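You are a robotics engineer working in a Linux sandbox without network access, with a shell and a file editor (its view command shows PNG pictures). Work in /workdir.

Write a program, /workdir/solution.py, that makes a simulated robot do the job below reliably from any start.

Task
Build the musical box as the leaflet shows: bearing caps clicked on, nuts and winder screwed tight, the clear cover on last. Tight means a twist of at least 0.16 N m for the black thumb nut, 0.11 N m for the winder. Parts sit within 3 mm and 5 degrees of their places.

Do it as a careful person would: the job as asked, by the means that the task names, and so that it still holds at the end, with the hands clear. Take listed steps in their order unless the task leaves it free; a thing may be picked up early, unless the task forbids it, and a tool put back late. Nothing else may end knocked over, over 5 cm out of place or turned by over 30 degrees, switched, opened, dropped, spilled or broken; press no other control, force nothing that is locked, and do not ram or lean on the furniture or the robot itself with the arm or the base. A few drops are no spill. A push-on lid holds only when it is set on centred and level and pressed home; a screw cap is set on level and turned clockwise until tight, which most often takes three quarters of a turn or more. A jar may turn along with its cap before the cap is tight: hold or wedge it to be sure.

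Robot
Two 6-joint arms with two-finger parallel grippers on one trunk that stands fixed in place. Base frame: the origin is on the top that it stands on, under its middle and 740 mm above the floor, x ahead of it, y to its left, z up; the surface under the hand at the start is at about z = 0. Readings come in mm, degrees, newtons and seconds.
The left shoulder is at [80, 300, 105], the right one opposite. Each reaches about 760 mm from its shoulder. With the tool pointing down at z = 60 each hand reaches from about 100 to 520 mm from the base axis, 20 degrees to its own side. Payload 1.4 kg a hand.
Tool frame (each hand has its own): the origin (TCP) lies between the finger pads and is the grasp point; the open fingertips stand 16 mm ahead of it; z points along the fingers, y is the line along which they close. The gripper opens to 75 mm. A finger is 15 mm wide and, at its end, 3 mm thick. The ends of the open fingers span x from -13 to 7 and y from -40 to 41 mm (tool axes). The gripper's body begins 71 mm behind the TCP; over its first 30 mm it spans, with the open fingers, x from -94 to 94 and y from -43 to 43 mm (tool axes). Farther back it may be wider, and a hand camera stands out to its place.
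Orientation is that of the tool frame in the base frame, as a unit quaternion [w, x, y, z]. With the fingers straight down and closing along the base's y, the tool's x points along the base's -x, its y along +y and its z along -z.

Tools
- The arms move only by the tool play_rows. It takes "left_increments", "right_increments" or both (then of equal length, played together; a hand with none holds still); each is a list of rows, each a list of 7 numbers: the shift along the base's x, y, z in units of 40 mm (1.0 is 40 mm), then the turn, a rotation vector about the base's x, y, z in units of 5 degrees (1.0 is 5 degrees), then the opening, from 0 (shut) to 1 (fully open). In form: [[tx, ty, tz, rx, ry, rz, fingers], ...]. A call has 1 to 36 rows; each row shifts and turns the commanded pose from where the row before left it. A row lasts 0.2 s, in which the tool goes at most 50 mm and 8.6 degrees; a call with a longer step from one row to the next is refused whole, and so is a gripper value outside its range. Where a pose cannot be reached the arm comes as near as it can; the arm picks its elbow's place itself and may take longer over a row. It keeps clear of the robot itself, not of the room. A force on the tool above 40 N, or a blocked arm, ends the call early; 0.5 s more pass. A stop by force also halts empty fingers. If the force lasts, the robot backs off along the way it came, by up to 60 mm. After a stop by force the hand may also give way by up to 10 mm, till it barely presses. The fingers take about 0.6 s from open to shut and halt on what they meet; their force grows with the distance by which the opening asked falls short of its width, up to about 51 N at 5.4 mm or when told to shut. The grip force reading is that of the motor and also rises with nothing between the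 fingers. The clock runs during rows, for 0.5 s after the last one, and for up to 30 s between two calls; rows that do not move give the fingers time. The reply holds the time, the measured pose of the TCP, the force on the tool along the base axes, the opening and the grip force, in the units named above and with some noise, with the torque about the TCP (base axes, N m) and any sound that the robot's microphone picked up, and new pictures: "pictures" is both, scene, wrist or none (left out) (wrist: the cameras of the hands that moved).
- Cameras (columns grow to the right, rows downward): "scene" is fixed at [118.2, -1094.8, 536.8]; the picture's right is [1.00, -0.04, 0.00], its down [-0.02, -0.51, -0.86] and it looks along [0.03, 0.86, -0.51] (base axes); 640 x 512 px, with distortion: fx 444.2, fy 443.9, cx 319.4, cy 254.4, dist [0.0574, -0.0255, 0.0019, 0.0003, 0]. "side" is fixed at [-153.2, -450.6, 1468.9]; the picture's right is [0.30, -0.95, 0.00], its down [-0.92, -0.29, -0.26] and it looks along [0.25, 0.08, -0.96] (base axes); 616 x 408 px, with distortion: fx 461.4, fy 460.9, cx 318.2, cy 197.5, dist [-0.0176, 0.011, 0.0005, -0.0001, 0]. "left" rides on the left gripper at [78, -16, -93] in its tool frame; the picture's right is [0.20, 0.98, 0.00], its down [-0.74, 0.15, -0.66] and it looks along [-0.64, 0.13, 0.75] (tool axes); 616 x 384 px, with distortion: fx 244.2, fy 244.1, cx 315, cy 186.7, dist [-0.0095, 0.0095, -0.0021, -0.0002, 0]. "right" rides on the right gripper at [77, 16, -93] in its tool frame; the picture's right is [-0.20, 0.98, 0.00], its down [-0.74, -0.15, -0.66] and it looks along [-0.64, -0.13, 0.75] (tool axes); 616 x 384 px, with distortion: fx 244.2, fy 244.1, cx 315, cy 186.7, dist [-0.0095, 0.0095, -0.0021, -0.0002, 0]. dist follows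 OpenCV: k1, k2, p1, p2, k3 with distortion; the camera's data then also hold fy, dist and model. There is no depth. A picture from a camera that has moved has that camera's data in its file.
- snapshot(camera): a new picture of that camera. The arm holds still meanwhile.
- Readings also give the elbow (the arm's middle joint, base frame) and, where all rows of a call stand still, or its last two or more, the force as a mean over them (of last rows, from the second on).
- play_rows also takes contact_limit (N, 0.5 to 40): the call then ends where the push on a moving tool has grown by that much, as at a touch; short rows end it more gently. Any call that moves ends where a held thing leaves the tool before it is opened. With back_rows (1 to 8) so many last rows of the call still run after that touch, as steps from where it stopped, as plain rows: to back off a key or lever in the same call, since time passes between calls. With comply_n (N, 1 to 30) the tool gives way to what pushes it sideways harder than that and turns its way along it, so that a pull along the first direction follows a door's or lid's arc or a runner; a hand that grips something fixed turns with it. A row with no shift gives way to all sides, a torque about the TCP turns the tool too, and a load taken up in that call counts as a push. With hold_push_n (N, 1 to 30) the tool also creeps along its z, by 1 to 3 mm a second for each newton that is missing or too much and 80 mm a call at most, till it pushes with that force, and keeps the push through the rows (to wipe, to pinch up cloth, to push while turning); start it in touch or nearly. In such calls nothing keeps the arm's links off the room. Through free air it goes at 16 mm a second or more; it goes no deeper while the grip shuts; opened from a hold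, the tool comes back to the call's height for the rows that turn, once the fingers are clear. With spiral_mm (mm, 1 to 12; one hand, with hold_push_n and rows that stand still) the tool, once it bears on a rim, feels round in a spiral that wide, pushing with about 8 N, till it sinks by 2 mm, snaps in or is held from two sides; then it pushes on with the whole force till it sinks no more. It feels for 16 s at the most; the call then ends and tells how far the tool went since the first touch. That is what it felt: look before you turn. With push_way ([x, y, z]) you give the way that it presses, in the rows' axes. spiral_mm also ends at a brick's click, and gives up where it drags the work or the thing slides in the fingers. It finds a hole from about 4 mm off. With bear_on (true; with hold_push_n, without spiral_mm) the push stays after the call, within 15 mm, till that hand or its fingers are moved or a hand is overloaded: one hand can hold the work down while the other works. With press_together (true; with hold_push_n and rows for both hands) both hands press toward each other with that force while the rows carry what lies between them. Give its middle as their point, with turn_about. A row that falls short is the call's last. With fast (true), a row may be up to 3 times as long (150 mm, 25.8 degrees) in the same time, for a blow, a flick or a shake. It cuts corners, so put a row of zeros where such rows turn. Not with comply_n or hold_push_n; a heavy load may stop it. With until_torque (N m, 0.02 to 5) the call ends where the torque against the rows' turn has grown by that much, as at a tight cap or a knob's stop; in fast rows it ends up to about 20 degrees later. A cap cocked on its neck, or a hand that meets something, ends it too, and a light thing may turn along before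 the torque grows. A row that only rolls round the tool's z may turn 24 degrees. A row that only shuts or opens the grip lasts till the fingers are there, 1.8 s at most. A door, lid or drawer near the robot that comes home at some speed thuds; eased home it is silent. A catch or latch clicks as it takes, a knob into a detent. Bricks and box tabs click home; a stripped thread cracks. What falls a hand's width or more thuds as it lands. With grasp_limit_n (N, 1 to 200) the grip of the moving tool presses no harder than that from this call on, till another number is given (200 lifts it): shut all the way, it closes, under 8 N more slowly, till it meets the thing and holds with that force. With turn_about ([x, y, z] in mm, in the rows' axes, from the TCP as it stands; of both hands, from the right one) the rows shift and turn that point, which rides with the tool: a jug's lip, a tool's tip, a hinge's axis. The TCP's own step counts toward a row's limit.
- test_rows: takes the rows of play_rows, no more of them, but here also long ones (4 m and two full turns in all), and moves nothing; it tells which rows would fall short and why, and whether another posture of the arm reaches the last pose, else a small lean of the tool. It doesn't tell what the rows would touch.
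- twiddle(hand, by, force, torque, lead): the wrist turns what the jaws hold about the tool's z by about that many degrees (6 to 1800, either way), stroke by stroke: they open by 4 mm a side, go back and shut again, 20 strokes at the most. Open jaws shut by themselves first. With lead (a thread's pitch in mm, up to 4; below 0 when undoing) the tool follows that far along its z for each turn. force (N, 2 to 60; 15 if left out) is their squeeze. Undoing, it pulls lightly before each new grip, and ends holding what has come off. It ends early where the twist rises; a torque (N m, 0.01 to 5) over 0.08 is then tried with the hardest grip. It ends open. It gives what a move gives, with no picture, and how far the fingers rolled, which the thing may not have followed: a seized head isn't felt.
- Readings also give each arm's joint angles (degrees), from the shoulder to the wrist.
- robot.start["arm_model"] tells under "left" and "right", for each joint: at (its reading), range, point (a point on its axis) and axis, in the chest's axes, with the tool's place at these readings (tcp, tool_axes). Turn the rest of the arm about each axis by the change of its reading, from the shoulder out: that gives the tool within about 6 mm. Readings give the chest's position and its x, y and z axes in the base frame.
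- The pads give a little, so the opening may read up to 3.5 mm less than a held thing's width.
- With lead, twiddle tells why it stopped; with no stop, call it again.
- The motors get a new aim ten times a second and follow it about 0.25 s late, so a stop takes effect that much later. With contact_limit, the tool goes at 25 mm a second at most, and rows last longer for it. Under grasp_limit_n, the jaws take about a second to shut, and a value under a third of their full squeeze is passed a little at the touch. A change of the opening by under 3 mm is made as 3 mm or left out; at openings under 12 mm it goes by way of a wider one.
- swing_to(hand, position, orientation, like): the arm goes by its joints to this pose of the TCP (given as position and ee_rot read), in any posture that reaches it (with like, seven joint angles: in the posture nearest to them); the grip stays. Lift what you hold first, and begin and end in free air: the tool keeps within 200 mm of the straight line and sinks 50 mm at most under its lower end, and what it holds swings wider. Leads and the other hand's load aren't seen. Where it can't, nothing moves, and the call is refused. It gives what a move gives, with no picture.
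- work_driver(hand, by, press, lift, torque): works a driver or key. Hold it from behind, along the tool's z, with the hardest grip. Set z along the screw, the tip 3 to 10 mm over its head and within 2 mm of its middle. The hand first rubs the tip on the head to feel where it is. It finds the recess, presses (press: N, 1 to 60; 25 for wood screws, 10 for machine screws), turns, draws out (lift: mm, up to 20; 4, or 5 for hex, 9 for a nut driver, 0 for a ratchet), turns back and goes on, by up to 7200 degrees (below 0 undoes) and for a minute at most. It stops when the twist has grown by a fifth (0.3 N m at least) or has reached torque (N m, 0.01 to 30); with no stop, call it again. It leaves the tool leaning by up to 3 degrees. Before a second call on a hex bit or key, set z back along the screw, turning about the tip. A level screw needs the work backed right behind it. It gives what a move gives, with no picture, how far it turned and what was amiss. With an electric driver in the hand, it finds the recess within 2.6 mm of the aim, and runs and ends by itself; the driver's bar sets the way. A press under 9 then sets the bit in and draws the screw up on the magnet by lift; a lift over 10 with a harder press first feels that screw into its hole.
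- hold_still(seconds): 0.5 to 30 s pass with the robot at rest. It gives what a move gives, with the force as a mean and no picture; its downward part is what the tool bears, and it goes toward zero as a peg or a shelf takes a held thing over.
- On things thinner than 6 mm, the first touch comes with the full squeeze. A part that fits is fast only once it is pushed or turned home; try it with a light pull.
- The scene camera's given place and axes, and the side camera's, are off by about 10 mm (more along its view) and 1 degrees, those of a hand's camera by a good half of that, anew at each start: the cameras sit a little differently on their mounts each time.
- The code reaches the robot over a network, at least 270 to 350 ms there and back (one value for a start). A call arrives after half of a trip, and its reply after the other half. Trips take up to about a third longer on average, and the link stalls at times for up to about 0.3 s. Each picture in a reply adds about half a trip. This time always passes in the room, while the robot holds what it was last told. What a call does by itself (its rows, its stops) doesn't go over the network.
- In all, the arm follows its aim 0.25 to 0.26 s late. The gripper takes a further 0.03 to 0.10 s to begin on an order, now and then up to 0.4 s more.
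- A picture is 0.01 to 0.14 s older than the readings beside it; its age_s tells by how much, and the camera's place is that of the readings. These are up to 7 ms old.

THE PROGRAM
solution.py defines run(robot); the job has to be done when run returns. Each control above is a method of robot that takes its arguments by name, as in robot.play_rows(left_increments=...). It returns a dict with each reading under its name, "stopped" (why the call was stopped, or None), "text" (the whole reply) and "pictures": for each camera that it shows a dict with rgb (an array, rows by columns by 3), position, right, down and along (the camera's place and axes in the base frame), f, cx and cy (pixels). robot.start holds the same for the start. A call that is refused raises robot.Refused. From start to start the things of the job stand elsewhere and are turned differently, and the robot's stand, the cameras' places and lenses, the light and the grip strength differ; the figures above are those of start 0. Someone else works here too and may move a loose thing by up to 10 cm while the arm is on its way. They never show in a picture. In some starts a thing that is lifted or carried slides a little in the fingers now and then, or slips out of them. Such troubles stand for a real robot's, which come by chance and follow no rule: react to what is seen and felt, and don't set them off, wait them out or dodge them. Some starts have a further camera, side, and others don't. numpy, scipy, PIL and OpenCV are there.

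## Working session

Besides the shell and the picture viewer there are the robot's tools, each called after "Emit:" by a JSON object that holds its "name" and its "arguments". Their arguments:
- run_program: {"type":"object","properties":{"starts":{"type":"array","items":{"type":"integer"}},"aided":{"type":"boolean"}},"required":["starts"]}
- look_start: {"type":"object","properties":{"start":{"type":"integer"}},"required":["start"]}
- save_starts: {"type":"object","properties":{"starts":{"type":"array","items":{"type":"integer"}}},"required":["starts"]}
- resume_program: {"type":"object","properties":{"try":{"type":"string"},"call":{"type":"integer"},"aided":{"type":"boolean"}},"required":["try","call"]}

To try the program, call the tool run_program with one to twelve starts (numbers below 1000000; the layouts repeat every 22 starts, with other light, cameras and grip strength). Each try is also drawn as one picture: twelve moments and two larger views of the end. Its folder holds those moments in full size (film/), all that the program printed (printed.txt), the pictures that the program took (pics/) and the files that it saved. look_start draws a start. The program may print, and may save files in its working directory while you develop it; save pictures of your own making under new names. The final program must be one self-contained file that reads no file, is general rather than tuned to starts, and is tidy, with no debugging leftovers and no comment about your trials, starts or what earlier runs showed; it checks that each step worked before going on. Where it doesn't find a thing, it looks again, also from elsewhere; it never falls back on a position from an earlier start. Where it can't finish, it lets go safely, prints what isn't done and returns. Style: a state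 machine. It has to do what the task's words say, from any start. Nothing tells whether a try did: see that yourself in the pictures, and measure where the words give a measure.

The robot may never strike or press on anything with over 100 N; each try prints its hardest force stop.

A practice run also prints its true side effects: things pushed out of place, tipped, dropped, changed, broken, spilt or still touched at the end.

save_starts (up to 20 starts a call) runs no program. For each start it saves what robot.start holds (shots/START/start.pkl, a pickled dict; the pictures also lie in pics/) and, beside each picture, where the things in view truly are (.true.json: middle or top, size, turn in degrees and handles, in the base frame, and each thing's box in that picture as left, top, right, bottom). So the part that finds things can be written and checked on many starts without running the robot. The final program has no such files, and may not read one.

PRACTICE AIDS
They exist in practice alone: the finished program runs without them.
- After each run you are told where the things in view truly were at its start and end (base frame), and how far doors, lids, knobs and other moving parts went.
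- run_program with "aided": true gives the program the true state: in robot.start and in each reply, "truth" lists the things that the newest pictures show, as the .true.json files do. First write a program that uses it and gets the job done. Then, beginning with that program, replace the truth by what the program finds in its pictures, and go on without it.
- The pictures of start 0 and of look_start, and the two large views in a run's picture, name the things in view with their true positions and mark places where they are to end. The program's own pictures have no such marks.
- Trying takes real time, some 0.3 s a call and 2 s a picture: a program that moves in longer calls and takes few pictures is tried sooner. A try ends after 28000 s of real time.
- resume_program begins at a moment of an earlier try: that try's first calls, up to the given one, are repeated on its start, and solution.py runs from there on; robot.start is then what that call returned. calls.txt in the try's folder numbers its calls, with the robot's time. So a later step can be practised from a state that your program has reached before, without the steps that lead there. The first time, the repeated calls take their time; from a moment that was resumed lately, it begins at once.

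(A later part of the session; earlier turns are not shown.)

```bash
cd /workdir; cat src/d_vision.py src/e_belief.py
```

```text
# ---------------------------------------------------------------- pictures

COLOURS = ["thing", "brass", "walnut", "blue", "red", "copper", "pine", "paper"]


def ramp(value, low, high):
    return np.clip((value - low) / (high - low), 0, 1)


class Picture:
    """One picture of a hand's camera, with its edge and colour maps."""

    def __init__(self, data, arm):
        self.arm, self.joints, self.gap, self.load = arm, arm.joints, arm.gap, arm.load
        self.rgb = np.asarray(data["rgb"])
        self.height, self.width = self.rgb.shape[:2]
        self.K = np.array([[data["f"], 0, data["cx"]], [0, data.get("fy", data["f"]), data["cy"]], [0, 0, 1]], float)
        self.dist = np.array(data.get("dist", np.zeros(5)), float)
        smooth = cv2.GaussianBlur(np.float32(self.rgb / 255) ** 0.75 * 255, (0, 0), 0.7)
        self.gx = cv2.Scharr(smooth, cv2.CV_32F, 1, 0) / 32
        self.gy = cv2.Scharr(smooth, cv2.CV_32F, 0, 1) / 32
        self.grain = 0.5 + 2.0 * float(np.percentile(np.linalg.norm(self.gx[::4, ::4], axis=2), 30))
        self.colour = self.colour_maps()
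        self.pyramid = None

    def colour_maps(self):
        """How much each pixel looks like each material; the green table sets the white balance."""
        log = np.log(cv2.GaussianBlur(np.float32(self.rgb), (0, 0), 1.0) + 8)
        red, blue = log[..., 0] - log[..., 1], log[..., 2] - log[..., 1]
        green = (red < -0.09) & (red > -0.4) & (blue < 0) & (blue > -0.3) & (log[..., 1] > 3.7)
        r0, b0, l0 = (np.median(v[green]) for v in (red, blue, log[..., 1])) if green.mean() > 0.02 else (-0.2, -0.11, 4.7)
        red, blue, self.light = red - r0, blue - b0, log[..., 1] - l0
        self.red, self.blue = red, blue
        warm = ramp(red, 0.12, 0.22)
        maps = {"thing": np.maximum(ramp(red / -r0, 0.35, 0.7), ramp(np.abs(blue), 0.15, 0.25)),
                "brass": warm * ramp(-blue - 1.2 * (red - 0.2), 0.08, 0.22),
                "walnut": ramp(red, 0.35, 0.5) * ramp(blue + 0.5 * red, -0.05, 0.08),
                "blue": ramp(blue, 0.25, 0.4),
                "red": ramp(red + blue, 0.55, 0.75) * ramp(red, 0.7, 0.9),
                "copper": ramp(red, 0.5, 0.62) * ramp(-blue, 0.1, 0.22),
                "pine": warm * ramp(-blue, 0.03, 0.1) * ramp(blue, -0.5, -0.35) * ramp(-red, -0.55, -0.45),
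                "paper": ramp(red / -r0, 0.5, 0.8) * ramp(self.light, 0.15, 0.35)}
        return np.stack([maps[name] for name in COLOURS], -1).astype(np.float32)

    def maps(self, level):
        """Edges by their direction (8 channels) and the colours, blurred over 2 ** level pixels."""
        if self.pyramid is None:
            xx, yy, xy = (self.gx ** 2).sum(2), (self.gy ** 2).sum(2), (self.gx * self.gy).sum(2)
            total = xx + yy + 1e-6
            strength = total / (total + (3 * self.grain) ** 2)
            c, s = (xx - yy) / total, 2 * xy / total
            edges = np.stack([strength * np.maximum(0, c * math.cos(a) + s * math.sin(a)) ** 3
                              for a in np.arange(8) * math.pi / 4], -1).astype(np.float32)
            edges = cv2.GaussianBlur(edges - cv2.blur(edges, (21, 21)), (0, 0), 0.8)
            self.pyramid = [np.concatenate([edges, self.colour], -1)]
        while len(self.pyramid) <= level:
            self.pyramid.append(cv2.pyrDown(self.pyramid[-1]))
        return self.pyramid[level]

    def pixels(self, points):
        """Where points in the camera's frame show."""
        depth = np.maximum(points[..., 2], 1.0)
        x, y = np.clip(points[..., 0] / depth, -2, 2), np.clip(points[..., 1] / depth, -2, 2)
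        k1, k2, p1, p2, k3 = self.dist
        r = x * x + y * y
        gain = 1 + r * (k1 + r * (k2 + r * k3))
        return np.stack([self.K[0, 0] * (x * gain + 2 * p1 * x * y + p2 * (r + 2 * x * x)) + self.K[0, 2],
                         self.K[1, 1] * (y * gain + p1 * (r + 2 * y * y) + 2 * p2 * x * y) + self.K[1, 2]], -1)

    def rays(self, uv):
        flat_rays = cv2.undistortPoints(np.asarray(uv, float).reshape(-1, 1, 2), self.K, self.dist).reshape(-1, 2)
        return np.c_[flat_rays, np.ones(len(flat_rays))]

    def inside(self, uv, border=4):
        return (uv.min(-1) > border) & (uv[..., 0] < self.width - 1 - border) & (uv[..., 1] < self.height - 1 - border)

    def edges_near(self, uv, normals, reach):
        """Places (pixels along the normals) and strengths of the edges near some points."""
        t = np.arange(-reach - 2, reach + 2.01)
        at = np.float32(uv[:, None] + t[None, :, None] * normals[:, None])
        gx, gy = (cv2.remap(g, at[..., 0], at[..., 1], cv2.INTER_LINEAR) for g in (self.gx, self.gy))
        nx, ny = normals[:, 0, None, None], normals[:, 1, None, None]
        g = np.linalg.norm(gx * nx + gy * ny, axis=2)
        across = np.linalg.norm(gy * nx - gx * ny, axis=2)[:, 1:-1]
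        a, b, c = g[:, :-2], g[:, 1:-1], g[:, 2:]
        peak = (b > a) & (b >= c) & (b > self.grain) & (across < 0.7 * b + 0.5 * self.grain)
        place = t[1:-1] + 0.5 * (a - c) / np.minimum(a - 2 * b + c, -1e-6)
        strength = b * b / (b * b + (2.5 * self.grain) ** 2) * np.minimum(b / 8, 1) ** 0.5
        return np.where(peak, place, 0), np.where(peak, strength, 0)


class Outline:
    """The edge points of a shape that a picture shows, with the shape at T in the camera's frame.

    others are the (shape, pose in the camera's frame) pairs that may stand in the way."""

    def __init__(self, picture, shape, T, others, most=2000):
        index, outer = shape.edges_from(inv(T)[:3, 3])
        whole = shape.weights[index].sum()
        skip = 1 + len(index) // most
        index, outer = index[::skip], outer[::skip]
        P = apply(T, shape.points[index])
        keep = (P[:, 2] > 15) & picture.inside(picture.pixels(P))
        for blocker, place, slack in [(shape, T, 0.2)] + [(s, p, -1.0) for s, p in others]:
            centre = apply(place, blocker.centre)
            along = P @ centre / (P * P).sum(1)
            near = keep & (np.linalg.norm(P * np.clip(along, 0, 1)[:, None] - centre, axis=1) < blocker.radius + 2)
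            if near.any():
                back = inv(place)
                keep[near] = ~blocker.hides(apply(back, P[near]), back[:3, 3], slack)
        self.index, self.outer, P = index[keep], outer[keep], P[keep]
        self.points, self.colours = shape.points[self.index], shape.colours[shape.owner[self.index]]
        self.uv = picture.pixels(P)
        self.slope = np.stack([(picture.pixels(P + 0.01 * axis) - self.uv) / 0.01 for axis in T[:3, :3].T], -1)
        tangent = np.einsum("nij,nj->ni", self.slope, shape.tangents[self.index])
        scale = np.linalg.norm(tangent, axis=1) + 1e-9
        self.normals = tangent[:, ::-1] * (-1, 1) / scale[:, None]
        outward = np.einsum("nij,nj->ni", self.slope, shape.normals[0][self.index] + shape.normals[1][self.index])
        self.normals *= np.where((outward * self.normals).sum(1) < 0, -1, 1)[:, None]
        self.weights = shape.weights[self.index] * np.minimum(1, scale / 1.5) * np.where(self.outer, 1, 0.6)
        self.share = skip * shape.weights[self.index].sum() / max(whole, 1e-9)

    def jacobian(self):
        """Pixels that each point moves along its normal for a twist of the shape."""
        g = np.einsum("ni,nij->nj", self.normals, self.slope)
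        return np.c_[g, np.cross(self.points, g) * math.pi / 180]


def search(picture, shape, T, spread, others):
    """The twist within spread (a covariance) at which the shape's edges and colours fit best."""
    random = np.random.default_rng(0)
    best, cloud, stiffness = np.zeros(6), spread, np.linalg.inv(spread + 1e-4 * np.eye(6))
    for _ in range(9):
        seen = Outline(picture, shape, T @ twist(best), others, 400)
        if len(seen.index) < 8:
            break
        A = seen.jacobian()
        wobble = math.sqrt(np.mean(((A @ cloud) * A).sum(1)))
        if wobble < 0.9:
            break
        level = int(np.clip(math.log2(wobble / 1.6), 0, 4))
        values, vectors = np.linalg.eigh(cloud)
        tries = best + random.standard_normal((500, 6)) * np.sqrt(np.maximum(values, 0)) @ vectors.T
        P = np.einsum("kij,nj->kni", T[:3, :3] @ spin(tries[:, 3:]), seen.points) + apply(T, tries[:, :3])[:, None]
        uv = picture.pixels(P) / 2 ** level
        maps = picture.maps(level)

        def read(at, channel):
            at = np.rint(at).astype(int)
            return maps[np.clip(at[..., 1], 0, len(maps) - 1), np.clip(at[..., 0], 0, maps.shape[1] - 1), channel]

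        direction = np.rint(np.arctan2(seen.normals[:, 1], seen.normals[:, 0]) / (math.pi / 8)).astype(int) % 8
        channel = np.array([8 + COLOURS.index(c) if c else 0 for c in seen.colours])
        reach = seen.normals * (1.5 if level else 2.0)
        contrast = (read(uv - reach, channel) - read(uv + reach, channel)) * (seen.outer & (channel > 0))
        score = (read(uv, direction) * 1.5 ** level + 0.6 * contrast) @ seen.weights / seen.weights.sum()
        score -= 0.003 * ((tries @ stiffness) * tries).sum(1)
        top = tries[np.argsort(-score)[:30]]
        rank = 1 / np.arange(2, 32)
        best = rank @ top / rank.sum()
        cloud = 0.8 * np.cov(top.T) + 0.15 * cloud
    return best


class Fit:
    """A shape's pose settled on a picture's edges, beginning at T @ twist(begin).

    spread is the covariance about T that was known before."""

    def __init__(self, picture, shape, T, spread, others, begin=np.zeros(6)):
        stiffness = np.linalg.inv(spread + 1e-4 * np.eye(6))
        self.move, self.support, self.contrast, self.share = np.array(begin, float), 0.0, 0.0, 0.0
        self.information, self.pull = np.zeros((6, 6)), np.zeros(6)
        for reach, blur in ((4, 1.8), (3, 1.1), (2, 0.7)):
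            self.T = T @ twist(self.move)
            seen = Outline(picture, shape, self.T, others)
            if len(seen.index) < 8:
                return
            A = np.c_[seen.jacobian(), seen.outer]
            places, strengths = picture.edges_near(seen.uv, seen.normals, reach)
            step = np.zeros(7)
            for _ in range(4):
                vote = strengths * np.exp(-0.5 * ((places - (A @ step)[:, None]) / blur) ** 2)
                votes = vote.sum(1)
                found = votes / (votes + 0.15)
                weighted = A.T * (seen.weights * found / (0.5 + blur * blur))
                H, g = weighted @ A, weighted @ ((vote * places).sum(1) / (votes + 1e-9))
                H[6, 6] += 1 / 0.25 ** 2
                prior = np.zeros((7, 7))
                prior[:6, :6] = stiffness
                step = np.linalg.solve(H + prior, g - np.r_[stiffness @ self.move, 0])
            self.information = H[:6, :6] - np.outer(H[:6, 6], H[6, :6]) / H[6, 6]
            self.pull = g[:6] - H[:6, 6] * g[6] / H[6, 6] + self.information @ self.move
            self.move = self.move + step[:6]
        self.T, self.share = T @ twist(self.move), seen.share
        self.support = float(seen.weights @ found / seen.weights.sum())
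        self.surprise = math.sqrt(self.move @ stiffness @ self.move)
        tinted = seen.outer & (seen.colours != "")
        if tinted.any():
            channel = [COLOURS.index(c) for c in seen.colours[tinted]]
            inner, outer = (np.rint(seen.uv[tinted] + s * seen.normals[tinted]).astype(int) for s in (-2, 3))
            difference = picture.colour[inner[:, 1], inner[:, 0], channel] - picture.colour[outer[:, 1], outer[:, 0], channel]
            self.contrast = float(np.average(difference, weights=seen.weights[tinted] + 1e-9))


# ---------------------------------------------------------------- what is believed: a Kalman filter over the arms' errors and the things' poses

def variance(*sigmas):
    return np.diag(np.square(np.array(sigmas, float)))


class Body:
    """A thing with its pose: in the base frame, or in the tool's frame while an arm holds it.

    slot and scale are where the filter keeps the pose's error, and how much larger than its model the thing looks."""

    def __init__(self, name, shape, slot, scale):
        self.name, self.shape, self.slot, self.scale = name, shape, slot, scale
        self.T, self.holder, self.seat = None, None, None


class Belief:
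    """Each arm has errors of its joints' zeros, a sag, errors of its camera's mount and of its own stand,
    and a rest that holds near one posture only."""

    JOINTS, MOUNT, LOCAL, STAND = slice(0, 9), slice(9, 15), slice(15, 21), slice(21, 27)
    ARM_SPREAD = variance(0.8, 1.0, 1.2, 2.5, 2.0, 3.0, 0.5, 0.5, 0.5, 7, 5, 7, 0.4, 0.4, 0.4,
                          0.6, 0.6, 0.6, 0.2, 0.2, 0.2, 9, 5, 5, 0.7, 0.8, 0.1)

    def __init__(self):
        self.x, self.P = np.zeros(0), np.zeros((0, 0))
        self.bodies, self.base = [], None

    def allot(self, spread):
        slot = slice(len(self.x), len(self.x) + len(spread))
        self.x, self.P = np.pad(self.x, (0, len(spread))), np.pad(self.P, (0, len(spread)))
        self.P[slot, slot] = spread
        return slot

    def add(self, name, shape):
        self.bodies.append(Body(name, shape, self.allot(np.zeros((6, 6))), self.allot(variance(0.25 / shape.radius))))
        return self.bodies[-1]

    def put(self, body, T, spread, holder=None):
        """Forgets what was known of a body. spread is given along the base's axes, or about the pads of the arm that holds it."""
        body.T, body.holder, body.seat = T, holder, None
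        turned = adjoint(inv(T) @ shift(*(PAD if holder else T[:3, 3])))
        self.P[body.slot], self.P[:, body.slot] = 0, 0
        self.P[body.slot, body.slot] = turned @ spread @ turned.T

    def part(self, arm, which):
        return slice(arm.slot.start + which.start, arm.slot.start + which.stop)

    @staticmethod
    def joint_errors(q):
        """How each joint's error follows from the zeros and the sag in the posture q."""
        frames = links(q, 1)
        out = about(2, q[0])[:, 0]
        ahead = [(apply(frames[-1], (-30, 0, -100)) - frames[i][:3, 3]) @ out for i in (1, 2, 3)]
        return np.c_[np.eye(6), np.pad(np.diag(ahead) / 400, ((1, 2), (0, 0)))]

    def true_joints(self, arm, q):
        return q + self.joint_errors(q) @ self.x[arm.slot][self.JOINTS]

    def stand(self, arm):
        return arm.foot @ twist(self.x[arm.slot][self.STAND]) @ inv(arm.foot)

    def tool(self, arm, q):
        """Where the tool truly is when the joints read q."""
        return self.stand(arm) @ links(self.true_joints(arm, q), arm.side)[-1] @ twist(self.x[arm.slot][self.LOCAL])

    def reading_for(self, arm, T):
        """The joint readings at which the tool truly is at T."""
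        true = joints_for(inv(self.stand(arm)) @ T @ inv(twist(self.x[arm.slot][self.LOCAL])), arm.side)
        q = true
        for _ in range(2):
            q = q + true - self.true_joints(arm, q)
        return q

    def rough_readings(self, arm, T):
        """The same for an array of poses, to half a degree."""
        return joints_for(inv(self.stand(arm)) @ T, arm.side) - self.x[arm.slot][:6]

    def mount(self, arm):
        return twist(self.x[arm.slot][self.MOUNT]) @ arm.mount

    def camera(self, picture):
        return self.tool(picture.arm, picture.joints) @ self.mount(picture.arm)

    def where(self, body):
        if body.seat is not None:
            return self.base.T @ body.seat
        return body.T if body.holder is None else self.tool(body.holder, body.holder.joints) @ body.T

    def travel(self, arm, q):
        """The arm is now in the posture q: the farther it went, the less of the local error holds."""
        kept = math.exp(-np.abs((q - arm.believed_at) * (1, 1, 1, 0.7, 0.7, 0.4)).max() / 30)
        local = self.part(arm, self.LOCAL)
        self.x[local] *= kept
        self.P[local] *= kept
        self.P[:, local] *= kept
        self.P[local, local] += (1 - kept * kept) * self.ARM_SPREAD[self.LOCAL, self.LOCAL]
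        arm.believed_at = q

    def drift(self, arm, q, T):
        """How the errors of an arm in the posture q move a frame T that is thought to ride with its tool."""
        H = np.zeros((6, len(self.x)))
        frames = links(self.true_joints(arm, q), arm.side)
        axes = np.array([f[:3, a] * s for f, a, s in zip(frames, (2, 1, 1, 1, 0, 2), (arm.side, 1, 1, 1, -arm.side, -arm.side))])
        screws = np.c_[np.cross([f[:3, 3] for f in frames[:6]], axes) * math.pi / 180, axes].T
        H[:, self.part(arm, self.STAND)] = adjoint(inv(T) @ arm.foot)
        H[:, self.part(arm, self.JOINTS)] = adjoint(inv(T) @ self.stand(arm)) @ screws @ self.joint_errors(q)
        H[:, self.part(arm, self.LOCAL)] = adjoint(inv(T) @ self.tool(arm, q))
        return H

    def expect(self, picture, body):
        """A body's pose as the camera should see it, and how that depends on the state."""
        arm = picture.arm
        if body.holder is arm:
            in_tool, H = body.T, np.zeros((6, len(self.x)))
        else:
            T = self.where(body)
            in_tool, H = inv(self.tool(arm, picture.joints)) @ T, -self.drift(arm, picture.joints, T)
            if body.holder is not None:
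                H += self.drift(body.holder, body.holder.joints, T)
        seen = inv(self.mount(arm)) @ in_tool
        ray = inv(seen)[:3, 3] - body.shape.centre
        H[:, self.part(arm, self.MOUNT)] = -adjoint(inv(in_tool))
        H[:, body.slot], H[:3, body.scale.start] = np.eye(6), ray
        return seen @ shift(*ray * self.x[body.scale]), H

    def blockers(self, picture, but=None):
        """All that may hide something in the picture, placed in the camera's frame."""
        arm = picture.arm
        from_tool, from_world = inv(self.mount(arm)), inv(self.camera(picture))
        found = [(shape, from_tool @ T) for shape, T in gripper_blockers(picture.gap)]
        for body in self.bodies:
            if body is not but and body.T is not None and body.name != "cover":
                found.append((body.shape, from_tool @ body.T if body.holder is arm else from_world @ self.where(body)))
        return found

    def measure(self, picture, body, slack=None):
        """Fits a body to a picture near where it is expected; slack widens the expectation."""
        T, H = self.expect(picture, body)
        spread = H @ self.P @ H.T + (0 if slack is None else slack)
        others = self.blockers(picture, body)
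        fit = Fit(picture, body.shape, T, spread, others, search(picture, body.shape, T, spread, others))
        fit.H = H
        return fit

    def update(self, H, information, pull):
        PH = self.P @ H.T
        gain = PH @ np.linalg.inv(np.eye(len(H)) + information @ H @ PH)
        self.x += gain @ pull
        self.P -= gain @ information @ PH.T
        self.P = (self.P + self.P.T) / 2
        for body in self.bodies:
            if body.T is not None:
                body.T = body.T @ twist(self.x[body.slot])
            self.x[body.slot] = 0

    def learn(self, fit):
        """Takes a fit in, allowing for the models' own errors."""
        sight = inv(fit.T)[:3, 3]
        rough = variance(0.12, 0.12, 0.12, 0.08, 0.08, 0.08)
        rough[:3, :3] += np.outer(sight, sight) * 0.003 ** 2
        soften = np.linalg.inv(np.eye(6) + fit.information @ rough)
        self.update(fit.H, soften @ fit.information, soften @ fit.pull)

    def feel(self, arm, point, height, sigma=0.35):
        """Takes in that a point of the tool, or of its load if it has one, touches something that high."""
        H = self.drift(arm, arm.joints, shift(*point))[2:3]
        if arm.load is not None:
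            H[:, arm.load.slot] = adjoint(inv(shift(*point)) @ self.where(arm.load))[2]
        self.update(H, np.eye(1) / sigma ** 2, np.array([height - point[2]]) / sigma ** 2)

    def see_fingers(self, picture):
        """Finds how the camera sits on its mount from where the open fingers show."""
        lines = FingerLines(picture.gap)
        T, H = inv(self.mount(picture.arm)), np.zeros((6, len(self.x)))
        H[:, self.part(picture.arm, self.MOUNT)] = -np.eye(6)
        spread = H @ self.P @ H.T
        fits = [Fit(picture, lines, T, spread, (), search(picture, lines, T, spread * wider, ())) for wider in (1, 1.5, 2.5)]
        fit = max(fits, key=lambda f: f.support)
        fit.H = H
        if fit.support > 0.6:
            self.learn(fit)
        return fit.support > 0.6
```

```bash
cd /workdir; cat src/f_arm.py src/g_plan.py src/i_skills.py
```

```text
# ---------------------------------------------------------------- the arms

FULL_GAP, ROW_MM, ROW_DEGREES, MOST_ROWS = 75.0, 45.0, 8.0, 36


def rows_needed(a, b, mm=ROW_MM):
    return max(np.linalg.norm(b[:3, 3] - a[:3, 3]) / mm, np.linalg.norm(spin_of(b[:3, :3] @ a[:3, :3].T)) / ROW_DEGREES)


def between(a, b, share):
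    return pose(spin(share * spin_of(b[:3, :3] @ a[:3, :3].T)) @ a[:3, :3], a[:3, 3] + share * (b[:3, 3] - a[:3, 3]))


def raised(T, height):
    return shift(z=height) @ T


class Arm:
    """One arm. Poses given to it are true ones; the belief turns them into readings."""

    def __init__(self, name, robot, belief):
        self.name, self.robot, self.belief = name, robot, belief
        self.side = 1 if name == "right" else -1
        self.slot, self.foot = belief.allot(belief.ARM_SPREAD), mirrored(shift(*COLUMN[:2]), self.side)
        self.load, self.opening, self.believed_at = None, FULL_GAP, np.zeros(6)
        self.note(robot.start)
        camera = robot.start["pictures"][name]
        u, _, vt = np.linalg.svd(np.array([camera["right"], camera["down"], camera["along"]], float).T)
        self.mount = inv(self.reading) @ pose(u @ vt, camera["position"])

    def note(self, reply):
        w, x, y, z = reply[self.name + "_ee_rot"]
        self.reading = pose(Rotation.from_quat([x, y, z, w]).as_matrix(), reply[self.name + "_position"])
        self.joints = joints_for(self.reading, self.side)
        if np.isnan(self.joints).any():
            self.joints = np.array(reply[self.name + "_joint angles"])[[0, 1, 3, 4, 5, 6]]
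        self.gap, self.reply = reply[self.name + "_finger_gap"], reply
        self.belief.travel(self, self.joints)

    @property
    def tool(self):
        return self.belief.tool(self, self.joints)

    def reading_at(self, q):
        return links(q, self.side)[-1]

    def play(self, readings=(), rest=1, look=False, **options):
        """Goes through the readings, a row each, and stays for some rows. Returns why it was stopped, if it was."""
        way = [self.reading, *readings]
        rows = [[*(b[:3, 3] - a[:3, 3]) / 40, *spin_of(b[:3, :3] @ a[:3, :3].T) / 5] for a, b in zip(way, way[1:])] + [[0] * 6] * rest
        rows = [[*map(float, row), self.opening / FULL_GAP] for row in rows]
        while rows:
            count = math.ceil(len(rows) / math.ceil(len(rows) / MOST_ROWS))
            if look and count == len(rows):
                options["pictures"] = "wrist"
            self.note(self.robot.play_rows(**{self.name + "_increments": rows[:count]}, **options))
            rows = rows[count:]
            if self.reply["stopped"]:
                return self.reply["stopped"]
        return None

    def follow(self, postures, **options):
        """Goes from posture to posture, by the joints."""
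        corners = [self.joints, *postures]
        fine = np.vstack([np.linspace(a, b, 20, endpoint=False) for a, b in zip(corners, corners[1:])] + corners[-1:])
        poses = [self.reading_at(q) for q in fine]
        gone = np.cumsum([0] + [rows_needed(a, b) for a, b in zip(poses, poses[1:])])
        marks = np.linspace(0, gone[-1], math.ceil(gone[-1] + 1e-6) + 1)[1:]
        return self.play([self.reading_at([np.interp(mark, gone, joint) for joint in fine.T]) for mark in marks], **options)

    def line(self, T, step=ROW_MM):
        """Readings on the straight way to T."""
        end = self.reading_at(self.belief.reading_for(self, T))
        if np.isnan(end).any():
            raise Setback("the arm does not reach there")
        count = math.ceil(rows_needed(self.reading, end, step) + 1e-6)
        return [between(self.reading, end, (i + 1) / count) for i in range(count)]

    def glide(self, T, step=ROW_MM, **options):
        return self.play(self.line(T, step), **options)

    def grip(self, opening, **options):
        self.opening = float(np.clip(opening, 0, FULL_GAP))
        return self.play(**options)

    def picture(self):
        """The picture that came with the last reply, or else a new one."""
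        if self.name not in (self.reply.get("pictures") or {}):
            self.play(look=True)
        return Picture(self.reply["pictures"][self.name], self)


# ---------------------------------------------------------------- keeping clear of things

class Setback(Exception):
    """A step did not go as planned."""


GRIPPER_CORNERS = np.vstack([FINGER_END, FINGER_ROOT, PALM.corners, CAMERA.corners])
POLE = Shape([("", rod(50, 0, 40)), ("", box(-200, 30, -30, 30, 0, 700))], step=10)
PILLAR = Shape([("", rod(48, 0, 150)), ("", slab(40, 105, 0, 20))], step=10)


def balls(q, side):
    """Centres and radii of balls that fill the wrist and the forearm."""
    frames = links(q, side)
    elbow, bend, wrist = frames[2][:3, 3], frames[3][:3, 3], frames[4][:3, 3]
    centres = [apply(frames[6], (-44, 0, -115)), wrist, *apply(frames[4], [(-55, 0, 0), (55, 0, 0)]), (wrist + bend) / 2,
               *np.linspace(bend, elbow, 6)]
    return np.array(centres), np.array([48, 42, 36, 36, 40] + [45] * 6)


def separation(shape, T, other, place):
    """About how far two placed shapes are apart, up to 30 mm; negative if they overlap."""
    least = 30.0
    if np.linalg.norm(apply(T, shape.centre) - apply(place, other.centre)) < shape.radius + other.radius + least:
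        for a, b, relative in ((shape, other, inv(place) @ T), (other, shape, inv(T) @ place)):
            points = apply(relative, a.probes)
            points = points[((points > b.corners.min(0) - least) & (points < b.corners.max(0) + least)).all(1)]
            if len(points):
                least = min(least, float(b.distance(points).min()))
    return least


class Room:
    """What the arms have to keep clear of, and ways around it."""

    def __init__(self, belief, arms):
        self.belief, self.arms = belief, arms
        self.fixtures = [(POLE, np.eye(4))] + [(PILLAR, arm.foot) for arm in arms]

    def obstacles(self, but=None):
        return self.fixtures + [(body.shape, self.belief.where(body)) for body in self.belief.bodies
                                if body.T is not None and body.holder is None and body is not but]

    def clearance(self, arm, T, q, gap, obstacles, load=None):
        """The room that is left round the hand at T, and round its load (a shape and its pose in the tool's frame)."""
        solids = [(FINGER_SHAPES[s], T @ shift(y=s * gap / 2), 0) for s in (1, -1)] + [(PALM, T, 3), (CAMERA, T, 3)]
        if load is not None:
            solids.append((load[0], T @ load[1], 0))
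        centres, radii = balls(q, arm.side)
        other = self.arms[self.arms[0] is arm]
        far_centres, far_radii = balls(other.joints, other.side)
        far_centres, far_radii = np.vstack([far_centres, apply(other.tool, [(40, 0, -80), (-20, 0, -40)])]), np.r_[far_radii, 70, 70]
        near_centres, near_radii = np.vstack([centres, apply(T, [(40, 0, -80), (-20, 0, -40)])]), np.r_[radii, 70, 70]
        least = (np.linalg.norm(near_centres[:, None] - far_centres, axis=2) - near_radii[:, None] - far_radii).min()
        least = min(least, (centres[:, 2] - radii).min() - 5)
        for shape, place in obstacles:
            least = min(least, (shape.distance(apply(inv(place), centres)) - radii).min() - 5,
                        *[separation(solid, at, shape, place) - margin for solid, at, margin in solids])
        return least

    def way(self, arm, goal):
        """Postures that lead to the goal (joint readings) in free air."""
        obstacles = self.obstacles()
        load = None if arm.load is None else (arm.load.shape, arm.load.T)
        gap = arm.gap if load else max(arm.gap, arm.opening)

        def room_at(q):
            T = self.belief.tool(arm, q)
            height = min(lowest(T, GRIPPER_CORNERS)[2], lowest(T @ load[1], load[0].corners)[2] if load else 99)
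            return min(height, self.clearance(arm, T, q, gap, obstacles, load))

        def detours(q):
            reach = max(200.0, np.linalg.norm(arm.reading_at(q)[:2, 3] - arm.foot[:2, 3]))
            up = [q - (0, math.degrees(height / reach), 0, 0, 0, 0) for height in (40, 100)]
            tucked = np.r_[q[0], TUCKED[1:5], q[5]]
            return [[], up[:1], up[1:], [tucked], [up[0], tucked]]

        def length(corners):
            return sum(np.abs((b - a) * (1, 1, 1, 0.6, 0.6, 0.3)).max() + 3 for a, b in zip(corners, corners[1:]))

        def tightest(a, b):
            key = (*a, *b)
            if key not in legs:
                legs[key] = 99.0
                for q in np.linspace(a, b, 2 + int(length([a, b]) / 2.5)):
                    near_end = min(length([q, arm.joints]), length([q, goal])) - 3
                    legs[key] = min(legs[key], room_at(q) - min(18.0, ends - 1 + near_end))
                    if legs[key] < -10:
                        break
            return legs[key]

        legs, ends = {}, min(room_at(arm.joints), room_at(goal))
        ways = sorted(([arm.joints, *out, *back[::-1], goal] for out in detours(arm.joints) for back in detours(goal)), key=length)
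        rated = []
        for corners in ways:
            rated.append(min(tightest(a, b) for a, b in zip(corners, corners[1:])))
            if rated[-1] >= 0:
                break
        if max(rated) < -10:
            raise Setback("no free way for the arm")
        return ways[int(np.argmax(rated))][1:]


def polar(azimuth, reach, height, pitch=4.0):
    """The posture with the tool that far from the arm's column; azimuths count towards the other arm."""
    return joints_for(pose(facing(azimuth, pitch), (*(COLUMN[:2] + reach * about(2, azimuth)[:2, 0]), height)), 1)


TUCKED, PARKED = polar(0, 210, 175), polar(-30, 200, 170)


# ---------------------------------------------------------------- routes: which hand takes a part how, and where it sets it down

LEG_COST, FINGER_ROOM, HOVER = 12.0, 7.0, 30.0


class Route:
    """The cheapest chain of picks and puts that takes a part to its seat, by way of free spots on the table if need be.

    A hand may fail to reach both ends, or to turn the part as far as it has to be turned."""

    def __init__(self, room, body, kind, seats, drop, spots, holder=None, grip=None):
        self.room, self.body, self.kind = room, body, kind
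        self.grips = kind.grips + ([grip] if holder else [])
        self.obstacles = room.obstacles(body)
        self.holder, self.here = holder, len(seats)
        self.stations = [(raised(seat, drop), seat) for seat in seats] + [(body.T, body.T)]
        if not self.solve(direct=True):
            yaws = [0] if len(kind.twins) > 12 and kind.twins[1][2, 2] == 1 else range(0, 360, 20)
            self.stations += [(flat(*spot, 0, yaw) @ leaning(kind.shape, rest, lean), flat(*spot, 0, yaw) @ rest)
                              for spot in spots for rest, leans in kind.rests for lean in leans for yaw in yaws]
            if not self.solve(direct=False):
                raise Setback("no hand can take it there")

    def efforts(self, poses):
        """What it costs each arm to hold the part at each pose with each grip, in each of the part's twin turns."""
        grips = np.array([grip.tool for grip in self.grips])
        tools = np.array(poses)[:, None, None] @ (self.kind.twins[None] @ grips[:, None])
        costs = np.full((2, *tools.shape[:3]), np.inf)
        usable = tools[..., 2, 2] < -0.4
        usable[usable] = (tools[usable][:, 2] @ SILHOUETTE.T).min(1) > 0
        for a, arm in enumerate(self.room.arms):
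            T = tools[usable]
            free = np.minimum(leeway(self.room.belief.rough_readings(arm, T)), leeway(self.room.belief.rough_readings(arm, raised(T, HOVER))) + 2)
            costs[a][usable] = np.where(free > 5, 30 / np.maximum(free, 1) + 6 * (1 + T[:, 2, 2]), np.inf)
        return tools, costs

    def solve(self, direct):
        (put_tools, put), (take_tools, take) = (self.efforts(poses) for poses in zip(*self.stations))
        take += np.array([grip.cost for grip in self.grips])[:, None] + LEG_COST
        here = self.here
        put[:, :here, [not grip.fitting for grip in self.grips]] = np.inf
        put[:, here] = np.inf
        put += np.array([angle_between(a[2, :3], b[2, :3]) / 5 for a, b in self.stations])[:, None, None]
        take[:, :, len(self.kind.grips):] = np.inf
        checked = set()

        def confirm(costs, tools, a, m, g):
            """Strikes out the twin turns that would hit something. Tells if the cheapest one stands."""
            arm, first = self.room.arms[a], True
            while costs[a, m, g].min() < np.inf and (id(costs), a, m, g) not in checked:
                s = int(np.argmin(costs[a, m, g]))
                T, gap = tools[m, g, s], self.grips[g].span + 2 * FINGER_ROOM if costs is take else self.grips[g].width + 6
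                if self.room.clearance(arm, T, self.room.belief.rough_readings(arm, T), min(gap, FULL_GAP), self.obstacles) > (0.3 if m < here else 1.5):
                    checked.add((id(costs), a, m, g))
                else:
                    costs[a, m, g, s], first = np.inf, False
            return first

        for _ in range(400):
            takes, puts = take.min(3), put.min(3)
            to_go = np.where(np.arange(len(self.stations)) < here, 0, np.inf)
            for _ in range(4):
                holding = (puts + to_go[:, None]).min(1)
                to_go[here:] = (takes + holding[:, None]).min((0, 2))[here:]
            hold = (self.room.arms.index(self.holder), len(self.grips) - 1) if self.holder else None
            total = holding[hold] + LEG_COST if hold else to_go[here]
            if total > (2 * LEG_COST if direct else 1e6):
                return False
            m, sound, self.legs = here, True, []
            while m >= here and sound and len(self.legs) < 5:
                a, g = hold or np.unravel_index(np.argmin(takes[:, m] + holding), holding.shape)
                end = int(np.argmin(puts[a, :, g] + to_go))
                sound = (bool(hold) or confirm(take, take_tools, a, m, g)) and confirm(put, put_tools, a, end, g)
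                self.legs.append(Leg(self.room.arms[a], self.grips[g], self.kind.twins[np.argmin(take[a, m, g])], end < here,
                                     *(T @ self.kind.twins[np.argmin(put[a, end, g])] for T in self.stations[end])))
                m, hold = end, None
            if sound:
                return True
        return False


class Leg:
    """One pick and put: the part, turned by twin, is taken with the grip, let go at release and comes to lie at rest."""

    def __init__(self, arm, grip, twin, last, release, rest):
        self.arm, self.grip, self.twin, self.last, self.release, self.rest = arm, grip, twin, last, release, rest


def leaning(shape, rest, lean):
    T = turn(0, lean) @ rest
    return raised(T, -apply(T, shape.corners)[:, 2].min()) if lean else rest


SILHOUETTE = np.unique(np.c_[GRIPPER_CORNERS, np.ones(len(GRIPPER_CORNERS))], axis=0)


# ---------------------------------------------------------------- handling

ON_TABLE = variance(4, 4, 0.2, 0.3, 0.3, 5)
IN_HAND = variance(1.0, 0.3, 0.5, 1.0, 1.5, 1.0)
SLIDING = variance(0.6, 0.05, 0.6, 0.2, 1.5, 0.2)
TOUCH = 5.0


class Hands:
    """What the two arms can do with the parts."""

    def __init__(self, robot):
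        self.robot, self.belief = robot, Belief()
        self.arms = [Arm(name, robot, self.belief) for name in ("right", "left")]
        self.room = Room(self.belief, self.arms)

    def park(self, arm):
        if np.abs(arm.joints - PARKED).max() > 5:
            arm.follow(self.room.way(arm, PARKED), rest=0)

    def travel(self, arm, T, **options):
        self.park(self.arms[self.arms[0] is arm])
        goal = self.belief.reading_for(arm, T)
        if leeway(goal) < 1:
            raise Setback("the arm does not reach there")
        if arm.follow(self.room.way(arm, goal), **options):
            raise Setback("the arm was stopped on its way")

    def sight(self, picture, body, slack=None):
        """Measures a body in a picture. Tells if it was seen."""
        fit = self.belief.measure(picture, body, slack)
        seen = fit.share > 0.2 and fit.support > 0.4
        log("sight", body.name, seen, "sup %.2f con %.2f share %.2f surp %.1f" % (fit.support, fit.contrast, fit.share, getattr(fit, "surprise", 0)), fit.move)
        show(picture, body, fit)
        if seen:
            self.belief.learn(fit)
        return seen

    def take(self, body, leg):
        arm, grip, belief = leg.arm, leg.grip, self.belief
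        hold = leg.twin @ grip.tool
        arm.opening = min(FULL_GAP, grip.span + 2 * FINGER_ROOM)
        self.travel(arm, raised(body.T @ hold, HOVER), look=True)
        self.sight(arm.picture(), body)
        floor = lowest(body.T @ hold, FINGER_END)[2]
        above = min(20, apply(body.T, body.shape.corners)[:, 2].max() + 5 - floor)
        arm.glide(raised(body.T @ hold, above), look=True)
        self.sight(arm.picture(), body)
        self.align(arm, lambda: raised(body.T @ hold, above - 1), 1.2)
        if floor < 11 and arm.glide(raised(body.T @ hold, -floor - 7), 4, contact_limit=TOUCH, look=True):
            tip = lowest(arm.tool, fingertips(arm.gap))
            log("table touch at", tip)
            if tip[2] > 7:
                raise Setback("the fingers met something on their way down")
            belief.feel(arm, tip, 0)
            self.sight(arm.picture(), body)
        arm.glide(body.T @ hold, 5, contact_limit=TOUCH)
        off = twist_of(inv(arm.tool) @ body.T @ hold)
        log("take off", off)
        arm.grip(0)
        log("gap", arm.gap, "width", grip.width)
        belief.put(body, twist(off * (1, 0, 1, 0, 1, 0)) @ inv(grip.tool), IN_HAND, arm)
        arm.load = body
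        arm.glide(raised(arm.tool, HOVER), 15, look=True)
        self.sight(arm.picture(), body)

    def align(self, arm, target, tolerance):
        for _ in range(3):
            if np.linalg.norm((arm.tool - target())[:2, 3]) < tolerance:
                return
            arm.glide(target())

    def let_go(self, arm, room=3.0):
        body = arm.load
        T = self.belief.where(body)
        arm.grip(arm.gap + 2 + 2 * room, rest=2)
        arm.load = None
        self.belief.put(body, T, ON_TABLE)
        return body

    def set_down(self, body, leg):
        arm = leg.arm
        self.travel(arm, raised(leg.release @ inv(body.T), 20), look=True)
        self.sight(arm.picture(), body)
        arm.glide(raised(leg.release @ inv(body.T), 5), 10)
        arm.glide(raised(leg.release @ inv(body.T), -3), 2, contact_limit=4)
        log("set down at", twist_of(inv(leg.release) @ self.belief.where(body)))
        self.let_go(arm, 5)
        self.belief.put(body, leg.rest, ON_TABLE)
        arm.glide(raised(arm.tool, HOVER), 15, look=True)
        self.sight(arm.picture(), body)
```

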